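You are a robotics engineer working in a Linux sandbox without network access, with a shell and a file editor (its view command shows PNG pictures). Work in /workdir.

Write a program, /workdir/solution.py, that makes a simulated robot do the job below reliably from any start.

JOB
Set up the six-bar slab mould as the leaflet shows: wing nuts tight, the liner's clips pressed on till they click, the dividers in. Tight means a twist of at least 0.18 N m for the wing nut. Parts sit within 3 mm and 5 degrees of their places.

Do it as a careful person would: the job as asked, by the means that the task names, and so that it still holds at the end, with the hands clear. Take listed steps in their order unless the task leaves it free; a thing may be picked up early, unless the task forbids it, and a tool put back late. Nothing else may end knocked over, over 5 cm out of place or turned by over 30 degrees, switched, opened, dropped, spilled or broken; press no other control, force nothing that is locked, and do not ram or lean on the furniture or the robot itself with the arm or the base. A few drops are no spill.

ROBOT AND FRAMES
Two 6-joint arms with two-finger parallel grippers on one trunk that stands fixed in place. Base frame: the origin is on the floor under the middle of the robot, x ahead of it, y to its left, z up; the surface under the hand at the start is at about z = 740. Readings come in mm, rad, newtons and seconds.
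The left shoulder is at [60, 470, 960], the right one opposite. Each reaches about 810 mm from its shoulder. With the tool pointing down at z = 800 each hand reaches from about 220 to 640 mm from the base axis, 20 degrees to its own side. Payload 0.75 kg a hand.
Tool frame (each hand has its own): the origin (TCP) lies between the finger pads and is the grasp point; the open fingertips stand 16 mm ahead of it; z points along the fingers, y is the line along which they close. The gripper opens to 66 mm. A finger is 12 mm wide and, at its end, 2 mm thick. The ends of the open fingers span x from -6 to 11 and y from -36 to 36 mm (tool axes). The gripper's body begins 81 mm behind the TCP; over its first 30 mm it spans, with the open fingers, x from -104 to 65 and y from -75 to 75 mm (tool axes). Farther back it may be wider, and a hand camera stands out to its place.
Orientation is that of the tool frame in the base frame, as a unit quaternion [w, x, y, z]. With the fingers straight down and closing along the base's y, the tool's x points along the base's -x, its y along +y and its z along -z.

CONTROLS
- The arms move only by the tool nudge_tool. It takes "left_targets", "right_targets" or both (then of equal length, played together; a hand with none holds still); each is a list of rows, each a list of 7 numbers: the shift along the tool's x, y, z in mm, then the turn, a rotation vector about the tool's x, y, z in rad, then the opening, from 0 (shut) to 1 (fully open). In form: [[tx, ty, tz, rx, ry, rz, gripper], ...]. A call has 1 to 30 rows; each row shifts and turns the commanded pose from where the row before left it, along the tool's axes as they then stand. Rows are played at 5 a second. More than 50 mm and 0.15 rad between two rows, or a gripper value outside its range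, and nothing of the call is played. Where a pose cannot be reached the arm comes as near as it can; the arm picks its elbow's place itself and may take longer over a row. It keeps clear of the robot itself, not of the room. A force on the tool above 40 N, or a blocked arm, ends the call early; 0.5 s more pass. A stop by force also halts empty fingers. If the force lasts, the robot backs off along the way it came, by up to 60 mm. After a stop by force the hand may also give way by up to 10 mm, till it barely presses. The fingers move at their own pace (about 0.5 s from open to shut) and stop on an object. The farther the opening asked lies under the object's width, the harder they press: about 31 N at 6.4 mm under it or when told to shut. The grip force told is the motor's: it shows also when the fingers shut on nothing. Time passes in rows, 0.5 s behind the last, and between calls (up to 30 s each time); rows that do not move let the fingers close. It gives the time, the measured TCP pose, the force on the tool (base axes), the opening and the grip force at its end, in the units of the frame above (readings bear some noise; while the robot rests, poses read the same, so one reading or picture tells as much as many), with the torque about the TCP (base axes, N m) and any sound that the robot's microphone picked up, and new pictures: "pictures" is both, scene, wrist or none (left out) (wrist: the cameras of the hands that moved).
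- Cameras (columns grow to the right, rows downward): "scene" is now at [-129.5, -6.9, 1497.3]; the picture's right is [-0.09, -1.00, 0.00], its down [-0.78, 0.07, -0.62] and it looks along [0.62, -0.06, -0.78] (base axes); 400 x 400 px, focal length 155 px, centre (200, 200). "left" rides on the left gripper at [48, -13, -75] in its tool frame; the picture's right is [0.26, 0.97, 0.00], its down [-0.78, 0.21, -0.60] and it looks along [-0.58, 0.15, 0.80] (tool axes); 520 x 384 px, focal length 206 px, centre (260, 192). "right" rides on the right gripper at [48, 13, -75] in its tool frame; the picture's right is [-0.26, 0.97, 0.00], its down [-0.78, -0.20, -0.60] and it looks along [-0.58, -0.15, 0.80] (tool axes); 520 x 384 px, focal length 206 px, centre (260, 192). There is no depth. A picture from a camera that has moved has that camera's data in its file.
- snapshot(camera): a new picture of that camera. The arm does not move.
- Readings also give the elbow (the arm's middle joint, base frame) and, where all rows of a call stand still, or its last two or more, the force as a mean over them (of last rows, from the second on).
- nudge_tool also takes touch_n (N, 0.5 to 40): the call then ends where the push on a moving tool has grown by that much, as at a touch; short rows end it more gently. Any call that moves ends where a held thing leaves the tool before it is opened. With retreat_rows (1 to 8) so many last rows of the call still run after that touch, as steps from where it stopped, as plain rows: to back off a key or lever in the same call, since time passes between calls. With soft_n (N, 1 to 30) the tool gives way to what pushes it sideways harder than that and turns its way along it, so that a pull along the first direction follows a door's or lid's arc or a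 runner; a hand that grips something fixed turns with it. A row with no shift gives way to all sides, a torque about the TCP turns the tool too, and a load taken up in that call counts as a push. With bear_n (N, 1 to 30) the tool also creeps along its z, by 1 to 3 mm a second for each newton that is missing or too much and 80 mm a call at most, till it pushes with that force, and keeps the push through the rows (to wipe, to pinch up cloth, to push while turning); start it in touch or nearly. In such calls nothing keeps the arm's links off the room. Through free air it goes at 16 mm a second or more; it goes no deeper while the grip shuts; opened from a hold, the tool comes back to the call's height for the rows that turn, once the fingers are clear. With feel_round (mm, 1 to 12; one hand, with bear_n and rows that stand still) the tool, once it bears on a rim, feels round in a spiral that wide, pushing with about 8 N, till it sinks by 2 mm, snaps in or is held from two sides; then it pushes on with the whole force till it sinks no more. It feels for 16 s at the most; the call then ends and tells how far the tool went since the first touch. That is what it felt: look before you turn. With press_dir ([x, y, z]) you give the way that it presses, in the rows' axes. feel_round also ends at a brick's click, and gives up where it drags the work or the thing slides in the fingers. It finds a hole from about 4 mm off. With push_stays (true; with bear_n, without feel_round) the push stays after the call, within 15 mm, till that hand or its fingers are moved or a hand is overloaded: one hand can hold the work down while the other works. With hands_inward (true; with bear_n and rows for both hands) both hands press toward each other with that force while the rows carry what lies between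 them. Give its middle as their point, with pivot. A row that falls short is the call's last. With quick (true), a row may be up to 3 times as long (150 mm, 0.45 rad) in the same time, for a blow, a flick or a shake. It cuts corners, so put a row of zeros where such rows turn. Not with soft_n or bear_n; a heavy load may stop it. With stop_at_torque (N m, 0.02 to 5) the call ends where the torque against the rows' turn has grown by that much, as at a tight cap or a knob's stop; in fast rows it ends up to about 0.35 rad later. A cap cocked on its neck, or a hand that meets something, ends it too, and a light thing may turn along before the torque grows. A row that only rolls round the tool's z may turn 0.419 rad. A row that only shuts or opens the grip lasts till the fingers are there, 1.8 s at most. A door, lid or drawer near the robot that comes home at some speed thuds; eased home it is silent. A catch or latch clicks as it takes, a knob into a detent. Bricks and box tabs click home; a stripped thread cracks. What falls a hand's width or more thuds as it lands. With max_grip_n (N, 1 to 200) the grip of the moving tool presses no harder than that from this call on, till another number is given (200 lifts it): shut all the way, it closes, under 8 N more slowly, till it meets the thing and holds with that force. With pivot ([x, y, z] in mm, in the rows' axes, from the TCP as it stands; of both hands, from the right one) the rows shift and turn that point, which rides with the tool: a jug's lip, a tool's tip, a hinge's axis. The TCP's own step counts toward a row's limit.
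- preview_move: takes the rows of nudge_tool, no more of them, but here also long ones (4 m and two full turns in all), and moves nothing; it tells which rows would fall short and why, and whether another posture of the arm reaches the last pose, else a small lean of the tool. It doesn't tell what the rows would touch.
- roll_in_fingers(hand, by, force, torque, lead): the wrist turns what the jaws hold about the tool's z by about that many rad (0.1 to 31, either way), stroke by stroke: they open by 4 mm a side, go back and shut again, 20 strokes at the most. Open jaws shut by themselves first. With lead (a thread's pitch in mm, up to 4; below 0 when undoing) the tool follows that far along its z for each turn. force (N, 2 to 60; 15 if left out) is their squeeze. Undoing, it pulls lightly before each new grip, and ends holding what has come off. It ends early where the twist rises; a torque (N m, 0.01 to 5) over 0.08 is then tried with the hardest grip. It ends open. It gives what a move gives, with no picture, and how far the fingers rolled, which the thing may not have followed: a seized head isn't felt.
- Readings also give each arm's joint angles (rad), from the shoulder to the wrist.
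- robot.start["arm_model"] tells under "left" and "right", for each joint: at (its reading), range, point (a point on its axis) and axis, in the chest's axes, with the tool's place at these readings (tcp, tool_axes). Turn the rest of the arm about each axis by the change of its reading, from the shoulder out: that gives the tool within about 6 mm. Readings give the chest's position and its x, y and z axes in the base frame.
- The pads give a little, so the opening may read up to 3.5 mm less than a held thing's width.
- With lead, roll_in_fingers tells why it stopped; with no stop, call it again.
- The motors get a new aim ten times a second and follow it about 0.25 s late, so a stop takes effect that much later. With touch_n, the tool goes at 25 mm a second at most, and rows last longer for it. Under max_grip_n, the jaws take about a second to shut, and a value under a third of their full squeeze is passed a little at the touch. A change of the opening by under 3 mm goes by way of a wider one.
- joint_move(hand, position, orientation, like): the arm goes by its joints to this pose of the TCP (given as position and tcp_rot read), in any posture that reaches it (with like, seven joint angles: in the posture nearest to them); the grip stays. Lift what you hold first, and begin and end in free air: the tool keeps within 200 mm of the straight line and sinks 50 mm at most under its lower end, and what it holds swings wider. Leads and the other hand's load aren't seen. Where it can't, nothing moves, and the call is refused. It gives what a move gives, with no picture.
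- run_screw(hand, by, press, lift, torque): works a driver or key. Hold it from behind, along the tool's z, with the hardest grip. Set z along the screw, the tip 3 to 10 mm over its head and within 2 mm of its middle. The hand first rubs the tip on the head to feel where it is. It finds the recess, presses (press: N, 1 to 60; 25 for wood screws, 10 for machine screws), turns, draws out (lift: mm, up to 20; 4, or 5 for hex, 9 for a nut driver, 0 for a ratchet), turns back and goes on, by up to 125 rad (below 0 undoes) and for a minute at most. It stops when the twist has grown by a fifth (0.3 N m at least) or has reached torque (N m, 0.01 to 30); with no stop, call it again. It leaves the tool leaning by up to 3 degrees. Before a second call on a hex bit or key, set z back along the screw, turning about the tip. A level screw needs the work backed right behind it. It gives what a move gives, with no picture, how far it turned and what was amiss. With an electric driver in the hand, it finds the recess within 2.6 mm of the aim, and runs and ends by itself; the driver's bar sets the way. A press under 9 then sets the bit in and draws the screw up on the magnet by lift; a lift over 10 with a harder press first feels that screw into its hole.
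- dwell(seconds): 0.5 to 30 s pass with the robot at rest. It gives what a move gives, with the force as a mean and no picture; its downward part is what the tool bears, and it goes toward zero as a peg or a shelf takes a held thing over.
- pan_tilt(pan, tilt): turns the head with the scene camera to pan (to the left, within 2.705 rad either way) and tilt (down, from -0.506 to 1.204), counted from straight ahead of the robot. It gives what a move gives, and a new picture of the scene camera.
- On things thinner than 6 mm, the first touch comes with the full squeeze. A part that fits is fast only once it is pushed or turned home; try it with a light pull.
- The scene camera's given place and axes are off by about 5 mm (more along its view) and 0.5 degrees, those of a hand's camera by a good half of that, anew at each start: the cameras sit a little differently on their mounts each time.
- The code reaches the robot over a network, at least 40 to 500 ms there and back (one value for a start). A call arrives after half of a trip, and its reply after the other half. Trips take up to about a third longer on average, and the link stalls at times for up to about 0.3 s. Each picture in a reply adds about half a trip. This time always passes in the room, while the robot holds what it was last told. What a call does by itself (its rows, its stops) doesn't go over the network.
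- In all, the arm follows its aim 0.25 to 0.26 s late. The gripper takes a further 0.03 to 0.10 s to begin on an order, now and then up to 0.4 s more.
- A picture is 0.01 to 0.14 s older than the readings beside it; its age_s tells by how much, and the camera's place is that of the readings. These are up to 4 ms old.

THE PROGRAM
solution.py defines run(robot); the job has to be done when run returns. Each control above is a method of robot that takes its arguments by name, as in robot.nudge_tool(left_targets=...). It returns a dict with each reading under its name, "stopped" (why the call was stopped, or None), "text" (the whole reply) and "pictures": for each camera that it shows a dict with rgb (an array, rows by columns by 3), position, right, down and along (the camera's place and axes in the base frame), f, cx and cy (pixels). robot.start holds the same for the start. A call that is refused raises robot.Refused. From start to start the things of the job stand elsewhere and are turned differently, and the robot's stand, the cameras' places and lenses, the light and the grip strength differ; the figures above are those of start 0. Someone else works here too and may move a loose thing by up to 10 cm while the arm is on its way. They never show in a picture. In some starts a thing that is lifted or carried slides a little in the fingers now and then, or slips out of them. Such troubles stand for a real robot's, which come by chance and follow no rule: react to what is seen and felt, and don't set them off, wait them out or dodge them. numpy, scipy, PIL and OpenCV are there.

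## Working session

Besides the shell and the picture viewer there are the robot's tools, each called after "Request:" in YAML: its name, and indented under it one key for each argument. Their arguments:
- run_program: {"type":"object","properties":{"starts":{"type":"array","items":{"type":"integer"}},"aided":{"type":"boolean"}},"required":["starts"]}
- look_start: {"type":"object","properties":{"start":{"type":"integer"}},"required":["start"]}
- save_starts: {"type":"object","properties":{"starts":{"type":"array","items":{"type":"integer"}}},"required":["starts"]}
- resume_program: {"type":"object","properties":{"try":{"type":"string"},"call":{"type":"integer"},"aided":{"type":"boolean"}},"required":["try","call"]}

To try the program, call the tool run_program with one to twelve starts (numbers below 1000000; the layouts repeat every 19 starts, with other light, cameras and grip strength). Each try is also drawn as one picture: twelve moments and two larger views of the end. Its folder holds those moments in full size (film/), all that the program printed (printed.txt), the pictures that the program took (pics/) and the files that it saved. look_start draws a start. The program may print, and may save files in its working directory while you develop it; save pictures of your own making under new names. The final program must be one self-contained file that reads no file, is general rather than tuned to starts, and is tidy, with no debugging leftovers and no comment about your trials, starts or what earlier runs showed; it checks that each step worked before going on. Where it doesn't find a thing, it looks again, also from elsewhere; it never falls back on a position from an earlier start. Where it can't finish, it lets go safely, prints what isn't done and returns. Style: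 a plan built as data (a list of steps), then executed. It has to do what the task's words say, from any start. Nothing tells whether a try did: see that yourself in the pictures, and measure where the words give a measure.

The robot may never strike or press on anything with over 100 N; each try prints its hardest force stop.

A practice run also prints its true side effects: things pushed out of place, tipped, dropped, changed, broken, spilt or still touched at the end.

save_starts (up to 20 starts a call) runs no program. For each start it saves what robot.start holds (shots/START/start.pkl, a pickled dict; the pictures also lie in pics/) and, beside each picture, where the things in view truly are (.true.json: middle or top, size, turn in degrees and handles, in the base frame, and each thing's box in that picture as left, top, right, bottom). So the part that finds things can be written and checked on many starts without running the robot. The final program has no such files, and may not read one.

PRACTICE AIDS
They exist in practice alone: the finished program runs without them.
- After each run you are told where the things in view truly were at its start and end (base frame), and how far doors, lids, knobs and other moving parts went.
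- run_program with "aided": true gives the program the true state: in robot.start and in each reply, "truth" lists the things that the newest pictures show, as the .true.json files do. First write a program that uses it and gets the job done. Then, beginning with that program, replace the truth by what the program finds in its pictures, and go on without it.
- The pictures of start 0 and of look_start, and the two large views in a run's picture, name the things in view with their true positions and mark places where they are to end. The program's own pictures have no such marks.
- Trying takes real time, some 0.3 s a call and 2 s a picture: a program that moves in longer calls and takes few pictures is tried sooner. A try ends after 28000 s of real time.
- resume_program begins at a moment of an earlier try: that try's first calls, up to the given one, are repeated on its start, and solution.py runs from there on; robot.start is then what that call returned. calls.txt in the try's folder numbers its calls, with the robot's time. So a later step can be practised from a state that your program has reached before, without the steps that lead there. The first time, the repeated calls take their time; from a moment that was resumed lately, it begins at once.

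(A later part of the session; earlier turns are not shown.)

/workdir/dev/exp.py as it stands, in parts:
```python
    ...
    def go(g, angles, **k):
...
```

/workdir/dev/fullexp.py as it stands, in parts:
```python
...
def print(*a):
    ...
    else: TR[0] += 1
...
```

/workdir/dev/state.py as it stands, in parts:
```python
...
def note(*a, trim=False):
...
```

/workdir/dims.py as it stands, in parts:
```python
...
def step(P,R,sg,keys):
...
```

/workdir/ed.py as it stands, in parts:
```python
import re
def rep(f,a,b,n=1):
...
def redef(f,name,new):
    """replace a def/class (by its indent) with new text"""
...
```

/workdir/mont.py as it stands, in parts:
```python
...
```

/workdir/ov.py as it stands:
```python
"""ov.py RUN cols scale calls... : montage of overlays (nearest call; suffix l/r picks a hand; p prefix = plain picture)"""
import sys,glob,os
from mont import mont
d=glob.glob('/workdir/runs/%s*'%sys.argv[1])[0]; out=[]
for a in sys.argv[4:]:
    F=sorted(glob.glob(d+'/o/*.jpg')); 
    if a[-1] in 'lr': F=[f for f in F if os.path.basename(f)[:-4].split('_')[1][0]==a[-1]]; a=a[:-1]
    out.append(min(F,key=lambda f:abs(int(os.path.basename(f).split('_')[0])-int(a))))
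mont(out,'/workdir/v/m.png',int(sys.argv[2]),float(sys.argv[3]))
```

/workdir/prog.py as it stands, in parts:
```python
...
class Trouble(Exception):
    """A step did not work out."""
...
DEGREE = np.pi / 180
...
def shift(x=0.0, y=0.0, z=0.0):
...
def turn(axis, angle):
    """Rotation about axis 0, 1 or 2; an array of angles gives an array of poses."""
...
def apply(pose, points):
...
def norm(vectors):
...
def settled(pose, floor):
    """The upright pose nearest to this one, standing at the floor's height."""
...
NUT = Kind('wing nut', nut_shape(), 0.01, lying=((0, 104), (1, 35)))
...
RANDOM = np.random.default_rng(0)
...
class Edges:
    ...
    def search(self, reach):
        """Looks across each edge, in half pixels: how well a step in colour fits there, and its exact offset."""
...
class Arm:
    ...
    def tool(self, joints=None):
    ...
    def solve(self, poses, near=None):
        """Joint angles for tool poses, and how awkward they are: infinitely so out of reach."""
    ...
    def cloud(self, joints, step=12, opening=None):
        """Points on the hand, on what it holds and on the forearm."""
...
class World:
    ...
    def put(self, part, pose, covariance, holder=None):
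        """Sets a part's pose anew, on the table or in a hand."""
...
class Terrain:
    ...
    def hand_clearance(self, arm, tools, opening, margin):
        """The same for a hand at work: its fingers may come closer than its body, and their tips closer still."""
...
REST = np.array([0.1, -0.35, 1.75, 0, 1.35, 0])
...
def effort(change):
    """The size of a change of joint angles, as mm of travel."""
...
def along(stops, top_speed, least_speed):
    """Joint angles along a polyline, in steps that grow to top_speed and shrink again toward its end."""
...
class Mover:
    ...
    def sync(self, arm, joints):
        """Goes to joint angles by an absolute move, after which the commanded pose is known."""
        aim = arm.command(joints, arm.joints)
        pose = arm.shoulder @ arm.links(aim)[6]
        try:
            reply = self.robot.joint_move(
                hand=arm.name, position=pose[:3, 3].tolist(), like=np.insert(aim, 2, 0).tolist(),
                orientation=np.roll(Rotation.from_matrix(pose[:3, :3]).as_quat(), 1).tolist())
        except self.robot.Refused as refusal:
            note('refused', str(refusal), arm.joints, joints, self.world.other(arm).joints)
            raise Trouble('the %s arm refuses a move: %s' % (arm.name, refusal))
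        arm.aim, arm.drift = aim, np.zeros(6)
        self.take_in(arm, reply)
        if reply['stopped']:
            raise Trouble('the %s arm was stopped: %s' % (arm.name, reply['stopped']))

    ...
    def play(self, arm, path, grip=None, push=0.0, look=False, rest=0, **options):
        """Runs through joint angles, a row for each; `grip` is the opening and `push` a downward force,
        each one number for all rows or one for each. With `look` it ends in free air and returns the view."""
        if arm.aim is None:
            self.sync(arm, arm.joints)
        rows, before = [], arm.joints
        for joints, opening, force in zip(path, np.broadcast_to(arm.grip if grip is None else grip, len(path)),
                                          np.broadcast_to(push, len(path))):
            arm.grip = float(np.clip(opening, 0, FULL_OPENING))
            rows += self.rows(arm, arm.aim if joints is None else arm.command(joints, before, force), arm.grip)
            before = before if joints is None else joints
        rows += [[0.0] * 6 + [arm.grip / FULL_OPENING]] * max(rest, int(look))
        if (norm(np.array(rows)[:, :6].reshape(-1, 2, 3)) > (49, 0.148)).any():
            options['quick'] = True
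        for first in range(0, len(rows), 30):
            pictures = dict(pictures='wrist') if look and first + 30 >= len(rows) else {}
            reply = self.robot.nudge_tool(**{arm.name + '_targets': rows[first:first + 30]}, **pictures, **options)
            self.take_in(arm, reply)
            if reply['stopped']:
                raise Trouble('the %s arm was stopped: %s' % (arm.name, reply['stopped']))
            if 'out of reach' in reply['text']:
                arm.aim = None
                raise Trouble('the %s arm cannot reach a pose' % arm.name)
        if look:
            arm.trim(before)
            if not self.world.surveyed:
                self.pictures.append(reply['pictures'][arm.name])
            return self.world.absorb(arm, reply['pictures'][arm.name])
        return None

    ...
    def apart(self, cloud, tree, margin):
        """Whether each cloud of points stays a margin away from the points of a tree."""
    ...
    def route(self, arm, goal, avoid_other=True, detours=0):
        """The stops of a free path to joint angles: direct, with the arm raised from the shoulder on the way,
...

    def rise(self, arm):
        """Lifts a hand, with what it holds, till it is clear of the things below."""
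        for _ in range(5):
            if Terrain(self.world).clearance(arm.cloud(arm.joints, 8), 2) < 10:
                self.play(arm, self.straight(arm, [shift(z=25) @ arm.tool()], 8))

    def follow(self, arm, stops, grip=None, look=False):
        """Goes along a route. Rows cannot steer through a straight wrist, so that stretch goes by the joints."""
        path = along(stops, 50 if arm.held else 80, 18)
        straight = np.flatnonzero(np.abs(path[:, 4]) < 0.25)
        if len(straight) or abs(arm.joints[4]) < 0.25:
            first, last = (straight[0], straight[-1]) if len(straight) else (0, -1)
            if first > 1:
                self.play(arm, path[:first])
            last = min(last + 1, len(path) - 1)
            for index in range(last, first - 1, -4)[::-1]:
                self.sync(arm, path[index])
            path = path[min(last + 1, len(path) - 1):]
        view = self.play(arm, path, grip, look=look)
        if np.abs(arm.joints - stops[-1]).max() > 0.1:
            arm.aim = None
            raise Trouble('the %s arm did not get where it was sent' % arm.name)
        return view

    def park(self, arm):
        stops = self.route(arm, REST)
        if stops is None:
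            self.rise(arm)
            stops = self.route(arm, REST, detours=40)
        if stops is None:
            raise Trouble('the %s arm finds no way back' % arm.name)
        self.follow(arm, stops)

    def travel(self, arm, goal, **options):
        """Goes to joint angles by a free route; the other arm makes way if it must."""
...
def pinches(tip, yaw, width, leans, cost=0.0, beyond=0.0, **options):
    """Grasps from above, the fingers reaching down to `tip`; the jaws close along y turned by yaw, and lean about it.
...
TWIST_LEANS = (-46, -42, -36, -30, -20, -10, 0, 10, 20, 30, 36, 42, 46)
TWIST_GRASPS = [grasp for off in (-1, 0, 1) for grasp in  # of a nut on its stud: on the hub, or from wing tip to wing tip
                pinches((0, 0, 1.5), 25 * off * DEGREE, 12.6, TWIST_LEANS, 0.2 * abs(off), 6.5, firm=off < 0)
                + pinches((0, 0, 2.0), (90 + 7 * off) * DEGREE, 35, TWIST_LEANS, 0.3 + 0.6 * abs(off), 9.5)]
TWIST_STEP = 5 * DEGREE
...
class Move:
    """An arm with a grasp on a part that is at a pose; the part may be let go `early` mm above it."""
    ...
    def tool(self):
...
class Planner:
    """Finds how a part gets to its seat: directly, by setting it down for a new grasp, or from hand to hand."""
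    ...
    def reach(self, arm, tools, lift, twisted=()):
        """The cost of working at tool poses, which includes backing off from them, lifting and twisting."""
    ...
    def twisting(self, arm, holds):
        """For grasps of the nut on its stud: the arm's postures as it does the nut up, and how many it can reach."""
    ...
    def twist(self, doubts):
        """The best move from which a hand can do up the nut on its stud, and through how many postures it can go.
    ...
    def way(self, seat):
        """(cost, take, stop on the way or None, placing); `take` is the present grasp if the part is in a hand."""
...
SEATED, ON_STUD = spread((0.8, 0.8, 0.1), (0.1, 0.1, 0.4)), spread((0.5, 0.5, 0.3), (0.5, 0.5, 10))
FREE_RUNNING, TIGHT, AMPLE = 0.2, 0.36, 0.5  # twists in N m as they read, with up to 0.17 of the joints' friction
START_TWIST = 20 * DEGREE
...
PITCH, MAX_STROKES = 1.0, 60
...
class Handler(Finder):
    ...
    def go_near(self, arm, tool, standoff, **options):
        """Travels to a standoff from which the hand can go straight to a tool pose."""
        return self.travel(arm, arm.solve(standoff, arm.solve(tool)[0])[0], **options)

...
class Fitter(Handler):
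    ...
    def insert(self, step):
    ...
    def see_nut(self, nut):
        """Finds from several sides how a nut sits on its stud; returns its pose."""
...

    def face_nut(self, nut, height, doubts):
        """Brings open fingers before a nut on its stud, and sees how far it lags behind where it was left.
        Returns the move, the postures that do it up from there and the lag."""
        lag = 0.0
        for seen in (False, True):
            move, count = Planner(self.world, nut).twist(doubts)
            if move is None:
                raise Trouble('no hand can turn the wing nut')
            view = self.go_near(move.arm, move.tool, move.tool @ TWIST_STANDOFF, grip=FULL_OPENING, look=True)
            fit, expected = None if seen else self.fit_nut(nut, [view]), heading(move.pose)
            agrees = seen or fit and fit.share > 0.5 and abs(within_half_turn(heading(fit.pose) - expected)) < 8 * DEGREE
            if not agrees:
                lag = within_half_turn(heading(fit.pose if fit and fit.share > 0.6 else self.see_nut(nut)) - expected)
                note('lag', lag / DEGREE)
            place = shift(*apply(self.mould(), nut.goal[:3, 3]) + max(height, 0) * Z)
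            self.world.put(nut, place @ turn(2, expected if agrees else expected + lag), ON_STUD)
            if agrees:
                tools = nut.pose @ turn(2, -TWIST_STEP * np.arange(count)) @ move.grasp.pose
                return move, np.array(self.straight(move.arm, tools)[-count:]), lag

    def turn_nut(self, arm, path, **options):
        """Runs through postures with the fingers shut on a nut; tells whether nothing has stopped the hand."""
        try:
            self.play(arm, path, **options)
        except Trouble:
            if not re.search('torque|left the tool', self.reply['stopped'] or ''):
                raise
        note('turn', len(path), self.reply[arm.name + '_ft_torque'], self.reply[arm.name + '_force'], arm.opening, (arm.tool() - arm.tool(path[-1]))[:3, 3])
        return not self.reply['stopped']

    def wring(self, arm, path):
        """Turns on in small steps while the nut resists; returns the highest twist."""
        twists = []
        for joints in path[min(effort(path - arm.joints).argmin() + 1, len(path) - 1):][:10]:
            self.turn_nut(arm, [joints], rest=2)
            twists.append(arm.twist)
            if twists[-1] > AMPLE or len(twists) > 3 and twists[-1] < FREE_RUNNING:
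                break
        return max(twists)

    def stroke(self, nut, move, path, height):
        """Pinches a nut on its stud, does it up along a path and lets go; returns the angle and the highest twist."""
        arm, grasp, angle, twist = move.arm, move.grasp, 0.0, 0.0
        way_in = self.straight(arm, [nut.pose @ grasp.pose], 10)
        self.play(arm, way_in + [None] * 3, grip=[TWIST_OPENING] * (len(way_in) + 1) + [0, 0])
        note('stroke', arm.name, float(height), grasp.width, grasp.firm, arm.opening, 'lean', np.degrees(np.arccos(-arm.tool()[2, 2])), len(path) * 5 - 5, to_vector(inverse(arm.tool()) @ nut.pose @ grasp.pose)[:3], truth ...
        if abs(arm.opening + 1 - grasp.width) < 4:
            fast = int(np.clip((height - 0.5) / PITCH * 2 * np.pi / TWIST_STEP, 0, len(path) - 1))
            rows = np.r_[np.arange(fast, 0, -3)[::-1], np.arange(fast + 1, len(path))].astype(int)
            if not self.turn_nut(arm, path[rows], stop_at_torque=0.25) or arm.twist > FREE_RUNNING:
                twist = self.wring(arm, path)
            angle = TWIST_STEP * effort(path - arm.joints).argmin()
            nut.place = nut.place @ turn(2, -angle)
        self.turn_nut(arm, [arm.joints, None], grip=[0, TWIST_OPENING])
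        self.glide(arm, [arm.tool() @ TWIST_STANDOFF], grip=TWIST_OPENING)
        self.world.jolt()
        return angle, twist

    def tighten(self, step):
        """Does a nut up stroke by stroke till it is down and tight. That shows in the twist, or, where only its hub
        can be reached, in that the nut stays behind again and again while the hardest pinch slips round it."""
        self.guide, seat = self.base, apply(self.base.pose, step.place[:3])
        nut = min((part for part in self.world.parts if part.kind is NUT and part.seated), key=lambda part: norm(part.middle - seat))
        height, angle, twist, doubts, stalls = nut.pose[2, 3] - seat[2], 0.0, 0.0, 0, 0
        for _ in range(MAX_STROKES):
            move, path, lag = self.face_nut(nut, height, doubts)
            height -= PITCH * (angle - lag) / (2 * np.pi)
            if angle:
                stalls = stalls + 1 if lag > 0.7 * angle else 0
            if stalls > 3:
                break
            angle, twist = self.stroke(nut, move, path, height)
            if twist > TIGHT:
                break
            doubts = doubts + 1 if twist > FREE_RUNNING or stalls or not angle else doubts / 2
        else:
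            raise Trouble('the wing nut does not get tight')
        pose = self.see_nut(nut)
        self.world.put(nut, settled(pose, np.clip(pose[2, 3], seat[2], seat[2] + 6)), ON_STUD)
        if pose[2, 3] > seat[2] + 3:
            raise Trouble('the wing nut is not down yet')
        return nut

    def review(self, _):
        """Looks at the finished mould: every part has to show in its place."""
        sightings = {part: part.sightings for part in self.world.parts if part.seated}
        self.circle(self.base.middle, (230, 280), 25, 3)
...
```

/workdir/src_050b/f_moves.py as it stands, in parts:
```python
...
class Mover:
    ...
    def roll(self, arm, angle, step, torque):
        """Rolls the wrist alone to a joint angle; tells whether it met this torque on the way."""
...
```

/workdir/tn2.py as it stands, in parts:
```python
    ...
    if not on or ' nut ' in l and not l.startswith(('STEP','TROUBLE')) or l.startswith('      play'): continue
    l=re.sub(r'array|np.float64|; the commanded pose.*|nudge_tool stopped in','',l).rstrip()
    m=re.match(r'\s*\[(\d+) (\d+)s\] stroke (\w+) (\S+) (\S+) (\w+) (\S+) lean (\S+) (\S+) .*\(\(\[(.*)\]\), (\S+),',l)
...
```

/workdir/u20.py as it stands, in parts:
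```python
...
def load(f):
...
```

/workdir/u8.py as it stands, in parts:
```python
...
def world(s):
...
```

```bash
cd /workdir; sed -n '/STEP start the near left/,$p' runs/053_start62/log.txt | sed 's/np.float64//g; s/array//g' | cut -c1-230; for s in 59 63 65; do echo == $s; grep 'EXP\|Error\|TROUBLE' runs/053_start$s/log.txt | sed 's/np.float64//g; s/array//g; s/EXP //' | awk '/^at/{printf "%s:%.0f:%.0f(%.1f) ", $2,$4,$6,$7; next}{print ""; print}' | cut -c1-700; done
```

```text
STEP start the near left wing nut [57 157s cpu 43 mem 416]
  [59 168s] inspect (88.16997946211835, ([ -4., 425.,   9.]), (150.0), (1.0)) (([ -4., 424.,   9.]), 150.0, 0)
  [63 180s] took wing nut [1. 1.] left w 12.6 12.1 True lean 1.6 [0.2 0.1 0.2]
  [64 181s] approach left early 0.0 lean 0.5 cost 0.0
  [66 187s] align [ 0.4 -0.6 -0. ] [0.4 0.6 0.1] 0
  [69 192s] pull 2.3 93.1 [-0.7 -0.3 10.4]
STEP tighten the near left wing nut [73 197s cpu 52 mem 416]
  [74 203s] nut 83.2 150 [-0.4 0.4 5.2] 15.2 (([-35., 129.,  91.]), 15.0, 0)
  [75 206s] stroke left 6.0 35 True 31.2 lean 0.2 310 [ 2.9 -0.7 -2.4] (([-35., 129.,  91.]), 16.0, 0)
   !! 76 nudge_tool stopped in row 15 (left hand): the torque grew by the amount asked; the commanded pose is now the measured one
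      play 76 left 21 e [  -0.    6.   -0.   12.   -7. 2050.] w 30.8 [ 0.72  0.65  1.32 -0.06  1.17 -2.97]
  [76 210s] turn 21 [-0.1, 0.43, -0.09] [-0.5, 0.2, -3.3] 30.8 [-0.9 -2.1 -3.2]
  [76 210s] refused it found no way there; nothing moved [ 0.72 0.65 1.32 -0.05 1.16 -0.92] [ 0.72 0.65 1.32 -0.05 1.16 -0.92] [ 0.89 0.82 0.84 -0.14 1.36 -2.3 ]
      play 76 left 1 e [ -1.   4.   5.  13. -10. 129.] w 30.8 [ 0.72  0.65  1.32 -0.07  1.17 -1.05]
  [76 210s] turn 1 [-0.1, 0.43, -0.09] [-0.5, 0.2, -3.3] 30.8 [-1.2 -1.7 -3.2]
  [76 210s] refused it found no way there; nothing moved [ 0.72 0.65 1.32 -0.05 1.16 -0.92] [ 0.72 0.65 1.32 -0.05 1.16 -0.92] [ 0.89 0.82 0.84 -0.14 1.36 -2.3 ]
      play 76 left 1 e [ -1.   4.   5.  13. -10. 217.] w 30.8 [ 0.72  0.65  1.32 -0.07  1.17 -1.13]
  [76 210s] turn 1 [-0.1, 0.43, -0.09] [-0.5, 0.2, -3.3] 30.8 [-1.2 -1.7 -3.2]
  [76 210s] refused it found no way there; nothing moved [ 0.72 0.65 1.32 -0.05 1.16 -0.92] [ 0.72 0.65 1.32 -0.05 1.16 -0.92] [ 0.89 0.82 0.84 -0.14 1.36 -2.3 ]
      play 76 left 1 e [ -1.   4.   4.  13. -10. 304.] w 30.8 [ 0.72  0.65  1.32 -0.07  1.17 -1.22]
  [76 210s] turn 1 [-0.1, 0.43, -0.09] [-0.5, 0.2, -3.3] 30.8 [-1.1 -1.7 -3.2]
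  [76 210s] refused it found no way there; nothing moved [ 0.72 0.65 1.32 -0.05 1.16 -0.92] [ 0.72 0.65 1.32 -0.05 1.16 -0.92] [ 0.89 0.82 0.84 -0.14 1.36 -2.3 ]
      play 76 left 1 e [ -1.   4.   4.  13. -10. 391.] w 30.8 [ 0.72  0.65  1.32 -0.07  1.17 -1.31]
  [76 210s] turn 1 [-0.1, 0.43, -0.09] [-0.5, 0.2, -3.3] 30.8 [-1.1 -1.7 -3.2]
  [76 210s] refused it found no way there; nothing moved [ 0.72 0.65 1.32 -0.05 1.16 -0.92] [ 0.72 0.65 1.32 -0.05 1.16 -0.92] [ 0.89 0.82 0.84 -0.14 1.36 -2.3 ]
  [76 210s] turn 2 [-0.1, 0.43, -0.09] [-0.5, 0.2, -3.3] 30.8 [0. 0. 0.]
  [76 210s] refused it found no way there; nothing moved [ 0.72 0.65 1.32 -0.05 1.16 -0.92] [ 0.72 0.65 1.32 -0.05 1.16 -0.92] [ 0.89 0.82 0.84 -0.14 1.36 -2.3 ]
      play 76 left 2 e [  0.  39.  37.   0. -76.  -0.] w 30.8 [ 0.72  0.61  1.29 -0.05  1.24 -0.92]
TROUBLE tighten the near left wing nut: the left arm refuses a move: it found no way there; nothing moved
  [76 210s] refused it found no way there; nothing moved [ 0.72 0.65 1.32 -0.05 1.16 -0.92] [ 0.72 0.65 1.32 -0.05 1.16 -0.92] [ 0.89 0.82 0.84 -0.14 1.36 -2.3 ]
  [76 210s] refused it found no way there; nothing moved [ 0.72 0.65 1.32 -0.05 1.16 -0.92] [ 0.72 0.65 1.32 -0.05 1.16 -0.92] [ 0.89 0.82 0.84 -0.14 1.36 -2.3 ]
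STEP tighten the near left wing nut [76 210s cpu 53 mem 416]
  [76 210s] refused it found no way there; nothing moved [ 0.72 0.65 1.32 -0.05 1.16 -0.92] [ 0.72 0.65 1.32 -0.05 1.16 -0.92] [ 0.89 0.82 0.84 -0.14 1.36 -2.3 ]
      play 76 left 4 e [ -0.  33.  30.   0. -63.  -1.] w 30.8 [ 0.72  0.62  1.29 -0.05  1.23 -0.92]
TROUBLE tighten the near left wing nut: the left arm refuses a move: it found no way there; nothing moved
  [76 210s] refused it found no way there; nothing moved [ 0.72 0.65 1.32 -0.05 1.16 -0.92] [ 0.72 0.65 1.32 -0.05 1.16 -0.92] [ 0.89 0.82 0.84 -0.14 1.36 -2.3 ]
  [76 210s] refused it found no way there; nothing moved [ 0.72 0.65 1.32 -0.05 1.16 -0.92] [ 0.72 0.65 1.32 -0.05 1.16 -0.92] [ 0.89 0.82 0.84 -0.14 1.36 -2.3 ]
STEP tighten the near left wing nut [76 210s cpu 54 mem 416]
GIVEN UP tighten the near left wing nut
  [76 210s] refused it found no way there; nothing moved [ 0.72 0.65 1.32 -0.05 1.16 -0.92] [ 0.72 0.65 1.32 -0.05 1.16 -0.92] [ 0.89 0.82 0.84 -0.14 1.36 -2.3 ]
      play 76 left 4 e [ -0.  33.  30.   0. -63.  -1.] w 30.8 [ 0.72  0.62  1.29 -0.05  1.23 -0.92]
END The mould is set up.
== 59

TROUBLE start the near left wing nut: the wing nut is not where it was

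truth (([-33., 129.,  86.]), -176.0, 0) model 2.9728732036744057 lean 0.0

grip 32.0 30.5
100:103:-8(32.0) 90:93:12(32.0) 85:88:13(32.0) 80:83:8(32.0) 75:78:8(32.0) 70:73:12(31.6) 65:68:10(31.6) 60:64:12(31.6) 55:58:9(31.6) 50:53:10(31.6) 45:48:12(31.6) 40:43:4(31.6) 35:38:18(31.6) 30:33:18(31.6) 25:28:17(31.6) 20:23:28(31.6) 15:19:34(31.6) 10:14:40(31.6) 5:9:46(31.6) 0:4:50(31.6) -5:-1:51(31.6) -10:-6:58(31.6) 50:53:-13(31.6) 
truth (([-35., 128.,  86.]), -126.0, 0) model -125.21934488552537 lean 45.99999999999998

grip 11.2 30.2
-50:-175:18(12.0) 
truth (([-34., 128.,  86.]), -148.0, 0) model -148.63388794211212 lean 45.99999999999998

grip 11.2 29.9
-50:162:39(10.4) 
truth (([-35., 129.,  86.]), -158.0, 0) model -158.07990891848735 lean 45.99999999999998

grip 11.2 29.6
-50:153:41(11.2) 
truth (([-35., 129.,  86.]), -161.0, 0) model 18.288261343750744 lean 45.99999999999998

grip 11.2 30.5
-50:-31:41(11.2) 
truth (([-35., 129.,  86.]), -164.0, 0)
== 63

truth (([-35., 129.,  86.]), 5.0, 0) model 4.701894493026628 lean 0.0

grip 32.0 32.7
100:105:-11(32.0) 90:95:12(32.0) 85:90:16(32.0) 80:85:12(32.0) 75:80:7(32.0) 70:75:11(31.7) 65:70:12(31.7) 60:64:10(31.7) 55:60:13(31.7) 50:55:10(31.7) 45:50:10(31.7) 40:45:13(31.7) 35:40:13(31.7) 30:35:17(31.7) 25:30:16(31.7) 20:25:27(31.7) 15:20:27(31.7) 10:15:36(31.7) 5:10:45(31.7) 0:6:46(31.7) -5:1:57(31.7) 45:49:-13(31.7) 
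truth (([-35., 129.,  86.]), 50.0, 0) model 50.428067469682986 lean 45.99999999999998

grip 11.3 33.0
-50:1:22(11.7) 
truth (([-35., 129.,  86.]), 24.0, 0) model 23.094055007068448 lean 45.99999999999998

grip 11.3 33.5
-50:-27:37(10.8) 
truth (([-35., 129.,  86.]), 15.0, 0) model 13.897968611052567 lean 45.99999999999998

grip 11.3 32.9
-50:-35:42(11.3) 
truth (([-35., 129.,  86.]), 11.0, 0) model 11.714208558562264 lean 45.99999999999998

grip 11.3 33.0
-50:-37:49(11.3) 
truth (([-35., 129.,  86.]), 9.0, 0)
== 65

truth (([-33., 129.,  86.]), -173.0, 0) model -174.16425445336696 lean 0.0

grip 31.9 32.8
100:-74:-11(31.9) 90:-84:7(31.9) 85:-89:8(31.9) 80:-94:11(31.9) 75:-99:3(31.9) 70:-104:9(31.9) 65:-109:8(31.9) 60:-114:11(31.9) 55:-119:10(31.9) 50:-124:7(31.9) 45:-129:13(31.9) 40:-134:18(31.9) 35:-139:14(31.9) 30:-144:21(31.9) 25:-149:20(31.7) 20:-154:23(31.7) 15:-158:31(31.7) 10:-163:40(31.7) 5:-168:48(31.7) 0:-173:55(31.7) -5:-178:50(31.7) -10:177:60(31.7) 45:-129:-14(31.7) 
truth (([-35., 128.,  86.]), -127.0, 0) model 53.25403606549248 lean 45.99999999999998

grip 11.2 33.1
-50:3:18(11.2) 
truth (([-34., 128.,  86.]), -148.0, 0) model 31.650068863455143 lean 45.99999999999998

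grip 11.2 33.1
-50:-18:40(11.2) 
truth (([-34., 128.,  86.]), -152.0, 0) model 27.87302120589434 lean 45.99999999999998

grip 11.2 33.1
-50:-22:45(11.2) 
truth (([-34., 128.,  86.]), -155.0, 0) model 24.954150098457067 lean 45.99999999999998

grip 11.2 32.9
-50:-24:45(11.2) 
truth (([-34., 128.,  86.]), -158.0, 0)
```

```bash
cd /workdir; export OMP_NUM_THREADS=1; cat > t22.py <<'EOF'
from u20 import *
f,st=load('053_start62/state_076.pkl'); a,b=f.world.arms
print(a.joints,b.joints, cKDTree(b.cloud(b.joints)).query(a.cloud(a.joints))[0].min())
EOF
python3 t22.py; python3 tn2.py 053_start76 'far left' 2>&1 | tail -7 | cut -c1-170;  python3 tn2.py 053_start86 'far right' 2>&1 | tail -9 | cut -c1-170; grep -h refused runs/04[4-9]*/log.txt runs/05[0-2]*/log.txt | wc -l
```

```text
[ 0.72  0.65  1.32 -0.05  1.16 -0.92] [ 0.89  0.82  0.84 -0.14  1.36 -2.29] 8.999931631869387
298 l h-0.1 w35T o38.4 lean45.9 rng65 z85. yaw67.0
302 l h-0.1 w35T o38.4 lean46.0 rng65 z85. yaw67.0
306 l h-0.1 w35T o37.9 lean41.7 rng65 z85. yaw67.0 | 13:-0.51 o21.4 ~ lag 54.1
312 l h-0.1 w35T o33.0 lean41.8 rng55 z85. yaw54.0 STOP | 11:-0.33 o33.5 | 1:0.04 o32.8 | 1:0.29 o32.3 | 1:0.22 o31.9 | 1:0.15 o31.2 ~ lag 27.4
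323 l h-0.1 w35T o39.9 lean45.8 rng55 z85. yaw53.0
327 l h-0.1 w35T o39.6 lean45.9 rng55 z85. yaw53.0
331 l h-0.1 w35T o33.3 lean41.7 rng45 z85. yaw54.0 STOP | 9:-0.33 o31.8 | 1:0.17 o31.4 | 1:0.16 o30.5 | 1:0.09 o29.3 | 1:-0.06 o28.0 ~ lag 30.2 ~ END The mould is set up.
269 r h0.7 w12.6T o11.3 lean46.0 rng85 z86. yaw-88.0 | 7:0.07 o11.3
274 r h0.5 w12.6F o11.3 lean45.8 rng50 z86. yaw-162.0 | 10:0.11 o11.3 ~ lag 8.6
280 r h0.4 w35T o33.3 lean42.0 rng70 z86. yaw148.0 STOP | 14:-0.07 o33.3 | 1:0.06 o33.3 | 1:0.04 o33.3 | 1:0.08 o33.3 | 1:0.04 o33.3
290 r h0.2 w35T o11.0 lean46.0 rng35 z86. yaw39.0 ~ lag -66.4
295 r h0.1 w12.6F o11.3 lean46.2 rng75 z86. yaw42.0 | 15:0.39 o11.3 | 1:0.18 o11.3 ~ lag 47.0
302 r h-0.0 w12.6F o11.3 lean42.1 rng45 z86. yaw14.0 | 9:0.33 o11.3 | 1:0.24 o11.3 ~ lag 46.7
309 r h-0.0 w12.6F o11.3 lean35.9 rng40 z86. yaw16.0 | 8:0.07 o11.3 ~ lag 41.8
315 r h-0.0 w12.6F o11.3 lean41.8 rng45 z86. yaw19.0 | 9:0.34 o11.3 | 1:0.17 o11.3 ~ lag 46.4
322 r h-0.0 w12.6F o11.3 lean42.0 rng50 z86. yaw18.0 | 10:0.37 o11.3 | 1:0.16 o11.3 ~ lag 47.2 ~ END The mould is set up.
0
```

```bash
cd /workdir; python3 tn2.py 053_start76 'far left' 2>&1 | tail -19 | head -13 | cut -c1-190; sed -n '/\[28[0-9] /,/\[312 /p' runs/053_start76/log.txt | sed 's/np.float64//g; s/array//g' | grep -v '^      play' | cut -c1-150; python3 ov.py 053_start76 3 0.9 284 290 297 301 305 310
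```

```text
227 l h1.7 w12.6F o11.3 lean46.1 rng90 z87. yaw-9.0 | 6:0.02 o11.2 ~ lag -17.5
233 l h1.4 w35T o33.5 lean45.9 rng75 z87. yaw-102.0 | 5:0.01 o33.5
238 l h1.2 w12.6F o11.8 lean46.0 rng90 z87. yaw-176.0 | 6:-0.01 o11.8
243 l h1.0 w35T o33.5 lean45.8 rng90 z86. yaw94.0 | 6:-0.01 o33.5
248 l h0.7 w12.6F o11.8 lean46.2 rng90 z86. yaw6.0 | 7:0.13 o11.8
253 l h0.5 w35T o33.5 lean46.1 rng90 z86. yaw-81.0 | 18:0.1 o33.5
258 l h0.2 w12.6F o11.8 lean45.9 rng90 z86. yaw-174.0 | 18:0.2 o11.2 ~ lag 22.5
264 l h0.1 w12.6F o11.2 lean42.1 rng45 z86. yaw121.0 | 9:0.12 o11.8 ~ lag 33.0
270 l h0.0 w12.6F o11.2 lean46.0 rng35 z86. yaw109.0 | 7:0.17 o11.8 ~ lag 26.8
276 l h-0.0 w35T o33.5 lean46.2 rng90 z86. yaw99.0 | 18:0.11 o11.2 ~ lag 75.4
282 l h-0.0 w35T o33.3 lean46.0 rng75 z86. yaw79.0 STOP | 15:-0.14 o32.6 | 1:0.14 o32.5 | 1:0.12 o32.5 | 1:0.14 o32.3 | 1:0.19 o32.3
292 l h-0.1 w35T o33.2 lean41.5 rng40 z85. yaw55.0 | 8:-0.24 o14.1 ~ lag 59.0
298 l h-0.1 w35T o38.4 lean45.9 rng65 z85. yaw67.0
  [280 663s] nut 66.8 150 [-1. 0.2 0.1] 83.7 (([116., 127.,  86.]), 79.0, 0)
  [280 663s] lag 75.4
  [282 668s] stroke left -0.0 35 True 33.3 lean 46.0 75 [ 0.8 -0.5 2.3] (([117., 127.,  86.]), 79.0, 0)
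   !! 283 nudge_tool stopped in row 4 (left hand): the torque grew by the amount asked; the commanded pose is now the measured one
  [283 670s] turn 15 [-0.16, -0.04, -0.14] [-2.7, 2.6, -0.3] 32.6 [-3.7 -2.5 1.9]
  [285 672s] turn 1 [0.07, 0.12, 0.14] [3.7, -4.6, -2.2] 32.5 [0.2 0.1 1.8]
  [286 673s] turn 1 [0.09, 0.07, 0.12] [5.9, -5.2, -2.9] 32.5 [ 0.1 -0. 1.9]
  [287 674s] turn 1 [0.1, 0.15, 0.14] [3.5, -4.9, -0.9] 32.3 [ 0.1 -0.6 1.9]
  [288 676s] turn 1 [0.22, 0.07, 0.19] [-3.9, 1.8, 2.2] 32.3 [ 0.1 -0.9 2. ]
  [289 677s] turn 2 [-0.02, -0.06, 0.0] [1.6, -1.4, -1.3] 50.4 [0. 0. 0.]
  [291 680s] nut 76.5 156 [-1. 0.4 0.1] -126.6 (([116., 127.,  86.]), 55.0, 0)
  [292 682s] stroke left -0.1 35 True 33.2 lean 41.5 40 [-0.5 0. 1.4] (([116., 127.,  85.]), 55.0, 0)
  [293 685s] turn 8 [-0.04, 0.17, -0.24] [-14.3, 8.4, 3.5] 14.1 [0.3 3.4 1.6]
  [294 686s] turn 2 [0.04, -0.06, 0.03] [-7.8, 3.2, -0.8] 50.1 [0. 0. 0.]
  [296 691s] nut 67.1 147 [-0.6 0.6 -0.2] 67.8 (([116., 127.,  86.]), 67.0, 0)
  [296 691s] lag 59.0
  [298 695s] stroke left -0.1 35 True 38.4 lean 45.9 65 [-2.4 0.7 0.7] (([116., 127.,  85.]), 67.0, 0)
  [299 697s] turn 2 [0.0, -0.04, 0.06] [-0.7, -0.2, 0.0] 50.4 [0. 0. 0.]
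  [301 699s] nut 70.8 156 [-1.6 0.7 0.6] -113.5 (([116., 127.,  86.]), 67.0, 0)
  [302 702s] stroke left -0.1 35 True 38.4 lean 46.0 65 [-2. 1.7 0.5] (([116., 127.,  85.]), 67.0, 0)
  [303 704s] turn 2 [0.07, 0.12, 0.05] [1.8, -3.0, -0.8] 50.3 [0. 0. 0.]
  [305 706s] nut 74.0 158 [-1.2 0.5 0.3] -112.0 (([116., 127.,  86.]), 67.0, 0)
  [306 709s] stroke left -0.1 35 True 37.9 lean 41.7 65 [-2.9 0.8 0.8] (([116., 127.,  85.]), 67.0, 0)
  [307 714s] turn 13 [0.11, -0.1, -0.51] [-3.9, -1.5, -2.9] 21.4 [-3.4 -8.3 -0.5]
  [308 715s] turn 2 [0.08, 0.0, -0.09] [6.9, -3.9, -0.4] 50.3 [0. 0. 0.]
  [310 719s] nut 74.5 141 [-1. 0.6 0. ] -123.1 (([114., 128.,  86.]), 55.0, 0)
  [310 719s] lag 54.1
  [312 724s] stroke left -0.1 35 True 33.0 lean 41.8 55 [ 0.1 -0.8 2.1] (([116., 128.,  85.]), 54.0, 1)
```

View /workdir/v/m.png

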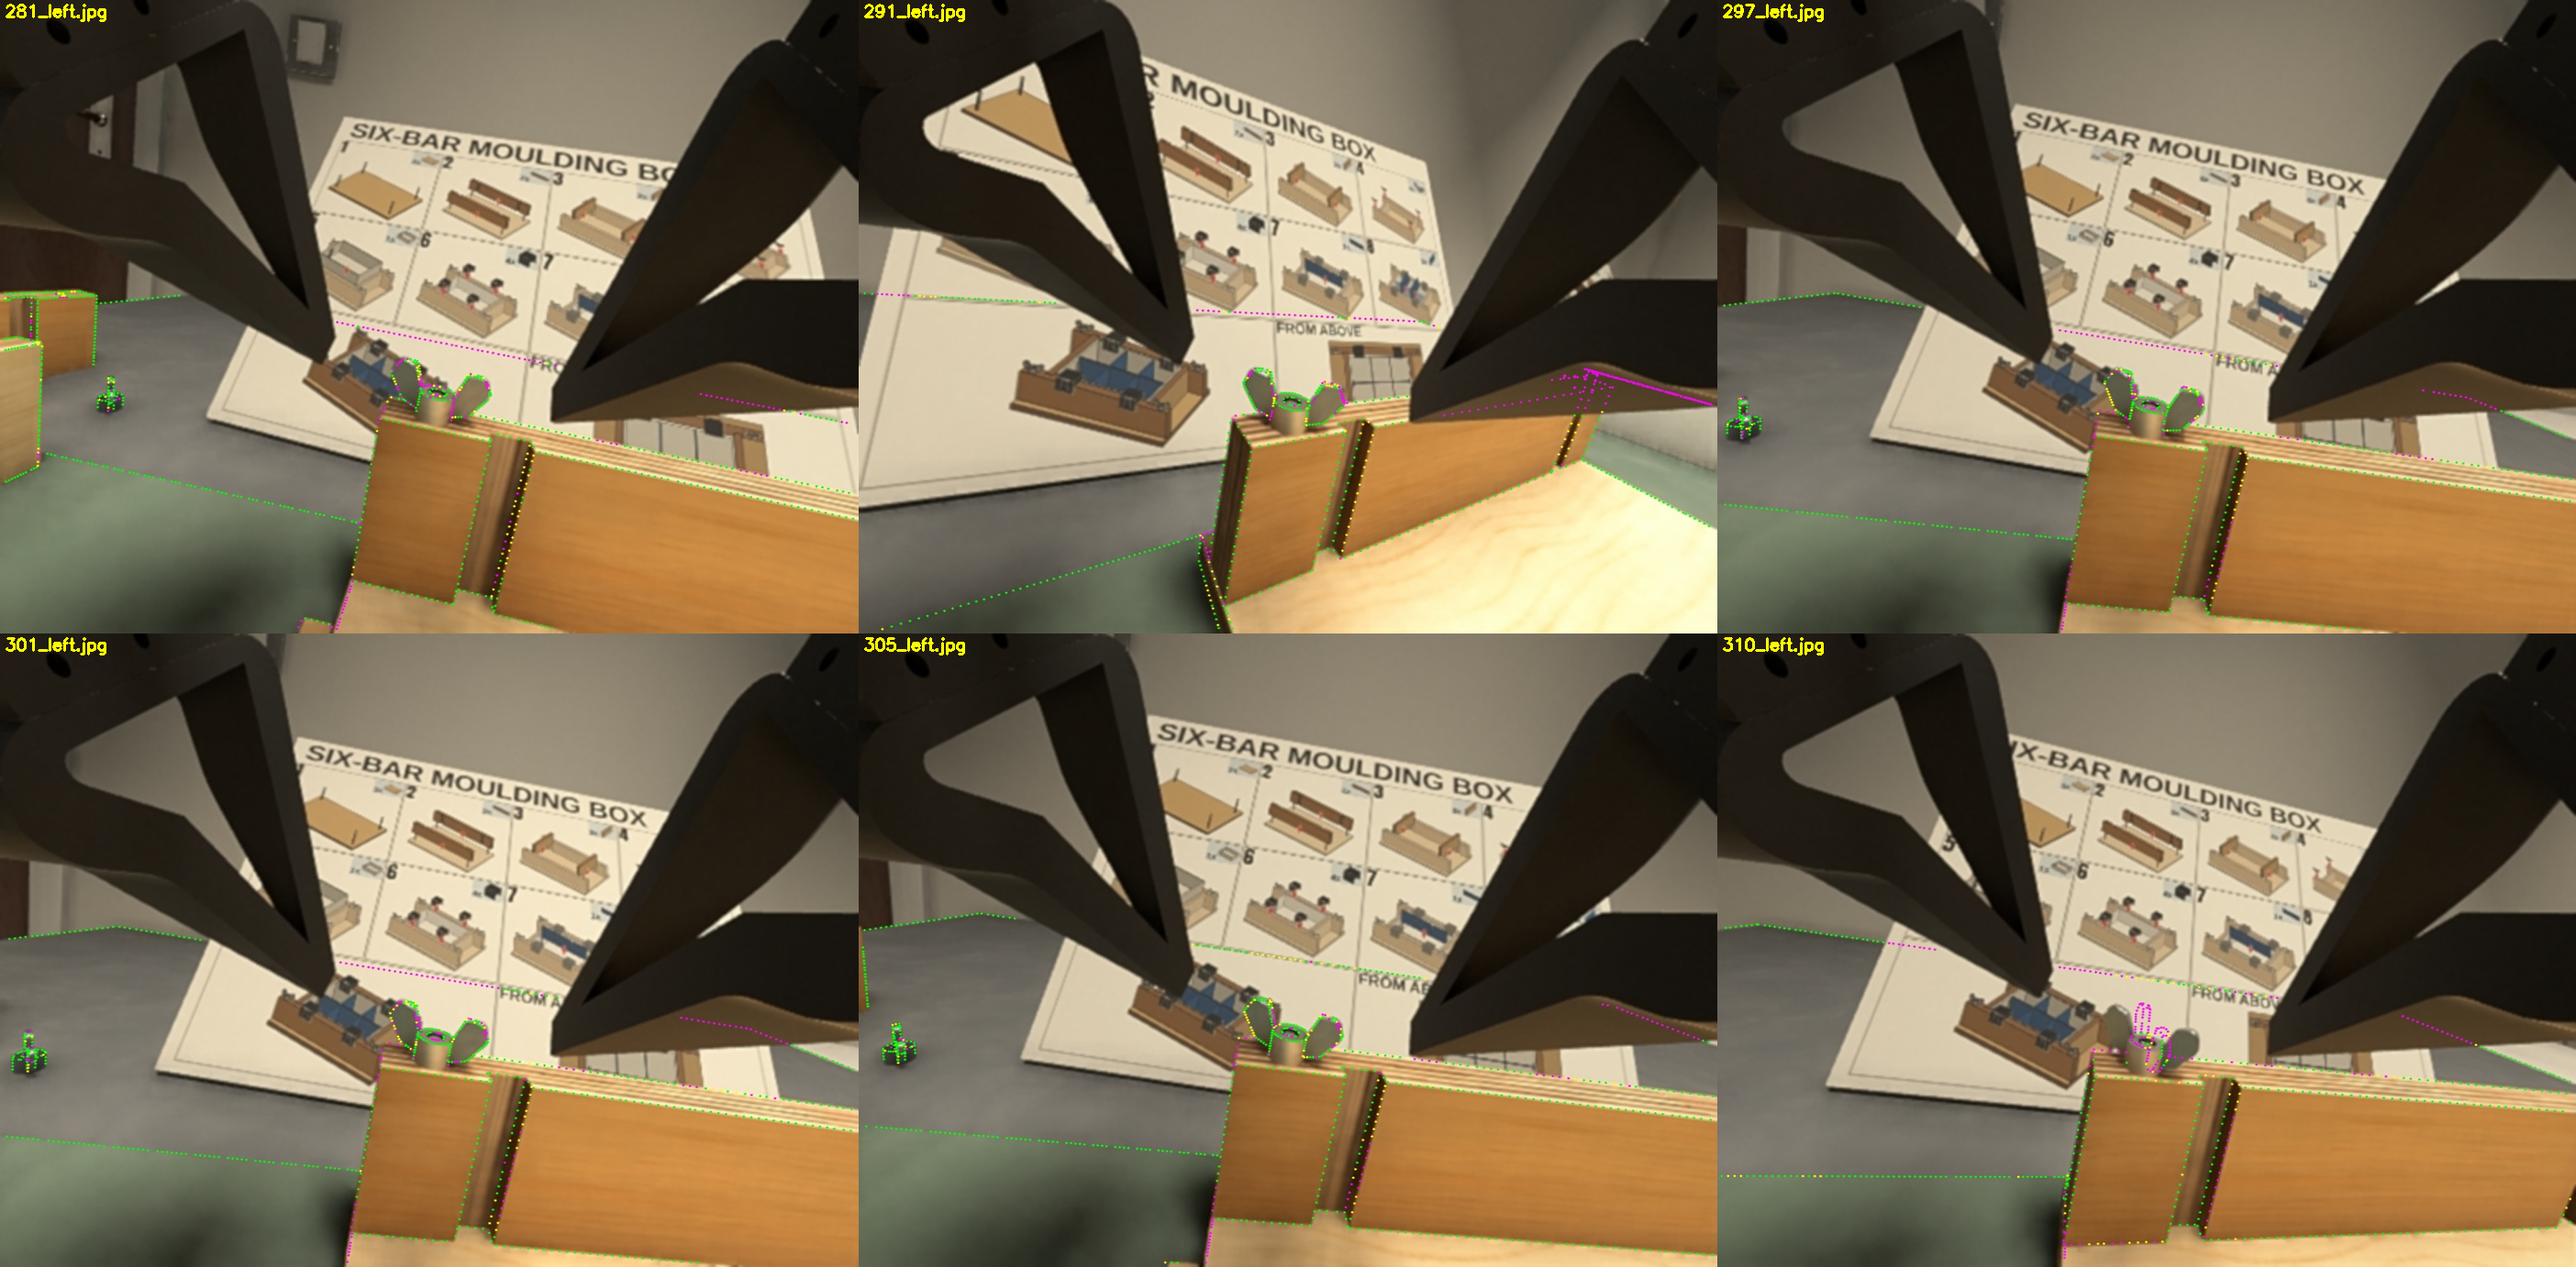

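```bash
cd /workdir; cat > p8.py <<'EOF'
from ed import *
rep('h_', """pinches((0, 0, 1.5), 25 * off * DEGREE, 12.6, TWIST_LEANS, 0.2 * abs(off), 6.5, firm=off < 0)""", """pinches((0, 0, 2.2), 25 * off * DEGREE, 12.6, TWIST_LEANS, 0.2 * abs(off), 7.0)""")
rep('h_', """pinches((0, 0, 2.0), (90 + 7 * off) * DEGREE, 35, TWIST_LEANS, 0.3 + 0.6 * abs(off), 9.5)]""", """pinches((0, 0, 4.0), (90 + 7 * off) * DEGREE, 35, TWIST_LEANS, 0.3 + 0.6 * abs(off), 7.0, firm=False)]""")
redef('h_', 'twist', '''    def twist(self, gently, whim):
        """The best move from which a hand can do up the nut on its stud, and through how many postures it can go.
        To do it `gently` the wing tips serve only in need, and for short strokes. Costs vary by up to `whim`."""
        holds, options = np.array([grasp.pose for grasp in TWIST_GRASPS]), []
        for arm in self.world.arms:
            paths, counts = self.twisting(arm, holds)
            costs = 0.3 * self.reach(arm, self.part.pose @ holds, 0, [self.part.pose @ turn(2, TWIST_STEP / 2) @ holds])
            costs += effort(paths[0] - arm.joints) / 2000 + whim * RANDOM.random(len(holds))
            for grasp, cost, path, count in zip(TWIST_GRASPS, costs + [grasp.cost for grasp in TWIST_GRASPS], paths.swapaxes(0, 1), counts):
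                if gently and not grasp.firm:
                    cost, count = cost + 2, min(count, 6)
                if count > 3 and np.isfinite(cost):
                    options.append((cost - 6 * np.log(count), Move(arm, grasp, self.part.pose, cost), path[:count]))
        least, best = np.inf, (None, 0)
        for bound, move, path in sorted(options, key=lambda option: option[0]):
            if bound < least:
                tools = shift(z=2) @ move.arm.tool(path)
                count = np.cumprod(self.terrain.hand_clearance(move.arm, tools, move.grasp.opening, 1) > 0).sum()
                if count > 3 and move.cost - 6 * np.log(count) < least:
                    least, best = move.cost - 6 * np.log(count), (move, count)
        return best
''')
rep('i_', "FREE_RUNNING, TIGHT, AMPLE = 0.2, 0.36, 0.5  # twists in N m as they read, with up to 0.17 of the joints' friction",
 "FREE_RUNNING, TIGHT = 0.2, 0.5  # twists in N m as they read, with up to 0.2 of the joints' friction")
rep('i_', "def face_nut(self, nut, height, doubts):", "def face_nut(self, nut, height, gently, whim):")
rep('i_', "Planner(self.world, nut).twist(doubts)", "Planner(self.world, nut).twist(gently, whim)")
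rep('i_', """                raise Trouble('no hand can turn the wing nut')
""", """                raise Trouble('no hand can turn the wing nut')
            self.park(self.world.other(move.arm))
""")
redef('i_', 'wring', '''    def wring(self, arm, path):
        """Turns on in small steps while the nut resists; tells whether the twist has become that of a tight nut."""
        for count, joints in enumerate(path[min(effort(path - arm.joints).argmin() + 1, len(path) - 1):][:12]):
            self.turn_nut(arm, [joints], rest=2)
            if arm.twist > TIGHT or count > 2 and arm.twist < FREE_RUNNING:
                break
        return arm.twist > TIGHT
''')
rep('i_', "returns the angle and the highest twist.", "returns the angle and whether it felt tight.")
rep('i_', "arm, grasp, angle, twist = move.arm, move.grasp, 0.0, 0.0", "arm, grasp, angle, strained = move.arm, move.grasp, 0.0, False")
rep('i_', "twist = self.wring(arm, path)", "strained = self.wring(arm, path)")
rep('i_', "return angle, twist", "return angle, strained")
rep('i_', "if abs(arm.opening + 1 - grasp.width) < 4:", "if -5 < arm.opening - grasp.width < (4 if grasp.firm else 0):")
redef('i_', 'tighten', '''    def tighten(self, step):
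        """Does a nut up stroke by stroke till it is down and tight. A hand that stands upright feels that in the twist.
        One that leans far out needs more signs: a high twist, or the nut staying behind while the hardest pinch
        slips round it. It takes four such signs, or two and a further twentieth of a turn."""
        self.guide, seat = self.base, apply(self.base.pose, step.place[:3])
        nut = min((part for part in self.world.parts if part.kind is NUT and part.seated), key=lambda part: norm(part.middle - seat))
        height, angle, strained, misses, signs = nut.pose[2, 3] - seat[2], 0.0, False, 0, []
        for _ in range(MAX_STROKES):
            move, path, lag = self.face_nut(nut, height, height < 0.7 * PITCH or bool(signs), min(misses, 3))
            height += PITCH * lag / (2 * np.pi)
            signs = [then for then in signs if abs(then - height) < PITCH / 5]
            if strained or 0 < 0.7 * angle < lag < angle + 8 * DEGREE:
                signs.append(height)
            note('signs', len(signs))
            if len(signs) > 3 or len(signs) > 1 and signs[0] - height > PITCH / 20:
                break
            angle, strained = self.stroke(nut, move, path, height)
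            height, misses = height - PITCH * angle / (2 * np.pi), 0 if angle else misses + 1
            if strained and move.tool[2, 2] < -0.9:
                break
        else:
            raise Trouble('the wing nut does not get tight')
        pose = self.see_nut(nut)
        self.world.put(nut, settled(pose, np.clip(pose[2, 3], seat[2], seat[2] + 6)), ON_STUD)
        if pose[2, 3] > seat[2] + 3:
            raise Trouble('the wing nut is not down yet')
        return nut
''')
rep('i_', """        try:
            self.play(arm, path, **options)
        except Trouble:
            if not re.search('torque|left the tool', self.reply['stopped'] or ''):
                raise
""", """        try:
            self.play(arm, path, **options)
        except Trouble as trouble:
            if not re.search('torque grew|left the tool', str(trouble)):
                raise
""")
rep('i_', '''        """Travels to a standoff from which the hand can go straight to a tool pose."""
        return self.travel(arm, arm.solve(standoff, arm.solve(tool)[0])[0], **options)''',
'''        """Travels to a standoff from which the hand can go straight to a tool pose; an idle hand near that makes way."""
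        joints, other = arm.solve(tool)[0], self.world.other(arm)
        if not other.held and not self.apart(arm.cloud(joints), cKDTree(other.cloud(other.joints)), 50):
            self.park(other)
        return self.travel(arm, arm.solve(standoff, joints)[0], **options)''')
rep('f_', """        if arm.aim is None:
            self.sync(arm, arm.joints)
        rows, before""", """        if arm.aim is None:
            with suppress(self.robot.Refused):
                arm.aim = arm.joints  # near enough, if that move is refused
                self.sync(arm, arm.joints)
        rows, before""")
rep('f_', """        try:
            reply = self.robot.joint_move(
                hand=arm.name, position=pose[:3, 3].tolist(), like=np.insert(aim, 2, 0).tolist(),
                orientation=np.roll(Rotation.from_matrix(pose[:3, :3]).as_quat(), 1).tolist())
        except self.robot.Refused as refusal:
            note('refused', str(refusal), arm.joints, joints, self.world.other(arm).joints)
            raise Trouble('the %s arm refuses a move: %s' % (arm.name, refusal))
""", """        reply = self.robot.joint_move(hand=arm.name, position=pose[:3, 3].tolist(), like=np.insert(aim, 2, 0).tolist(),
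                                      orientation=np.roll(Rotation.from_matrix(pose[:3, :3]).as_quat(), 1).tolist())
""")
rep('f_', '''    def rise(self, arm):
        """Lifts a hand, with what it holds, till it is clear of the things below."""
''', '''    def unhand(self, arm):
        """Opens fingers that are shut on something that they are not meant to carry."""
        if not arm.held and arm.opening > arm.grip + 1.5:
            self.play(arm, [None], grip=arm.opening + 12, rest=1)

    def rise(self, arm):
        """Lifts a hand, with what it holds, till it is clear of the things below."""
        self.unhand(arm)
''')
rep('f_', """        path = along(stops, 50 if arm.held else 80, 18)
""", """        self.unhand(arm)
        path = along(stops, 50 if arm.held else 80, 18)
""")
rep('f_', """    def park(self, arm):
        stops = self.route(arm, REST)
""", """    def park(self, arm):
        if effort(arm.joints - REST) < 30:
            return
        stops = self.route(arm, REST)
""")
EOF
python3 p8.py; grep -n 'Refused' src/*.py | cut -c1-140; grep -n 'suppress(Trouble)' src/*.py; grep -n 'class Rec' -A28 dev/harness.py | cut -c1-200
```

```text
src/f_moves.py:81:            with suppress(self.robot.Refused):
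src/i_skills.py:136:            with suppress(Trouble, self.robot.Refused):
src/i_skills.py:216:            with suppress(Trouble, self.robot.Refused):
src/i_skills.py:218:        with suppress(Trouble, self.robot.Refused):
src/j_job.py:52:        except (Trouble, robot.Refused, ValueError) as trouble:
src/i_skills.py:186:                        with suppress(Trouble):
6:class Rec:
7-    """dev wrapper: counts calls, keeps replies"""
8-    def __init__(s, robot, calls=0, keep=False):
9-        s._r = robot; s.start = robot.start; s.Refused = robot.Refused; s.calls = calls; s.keep = keep; s.log = []; s.last = robot.start
10-        s.truth = robot.start.get('truth'); s.lastname = None; s.info = {}; s.pics = 0; s.time = robot.start.get('time', 0)
11-    def __getattr__(s, name):
12-        f = getattr(s._r, name)
13-        def call(**kw):
14-            r = f(**kw); s.calls += 1; s.lastname = name; s.time = r.get('time', s.time); s.pics += len(r.get('pictures') or {})
15-            if 'left_position' in r: s.last = r; s.moved = s.calls
16-            if r.get('truth'): s.truth = r['truth']
17-            if s.keep: s.log.append((name, kw, r))
18-            L = [l for l in r.get('text', '').split('\n') if l.strip() and not l.startswith(('time:', 'left_', 'right_', 'chest', 'head pan', 'left joints allow', 'right joints allow', 'truth', 'pi
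19-            if L and name != 'snapshot': say('   !!', s.calls, name, ' | '.join(L)[:400])
20-            return r
21-        return call
```

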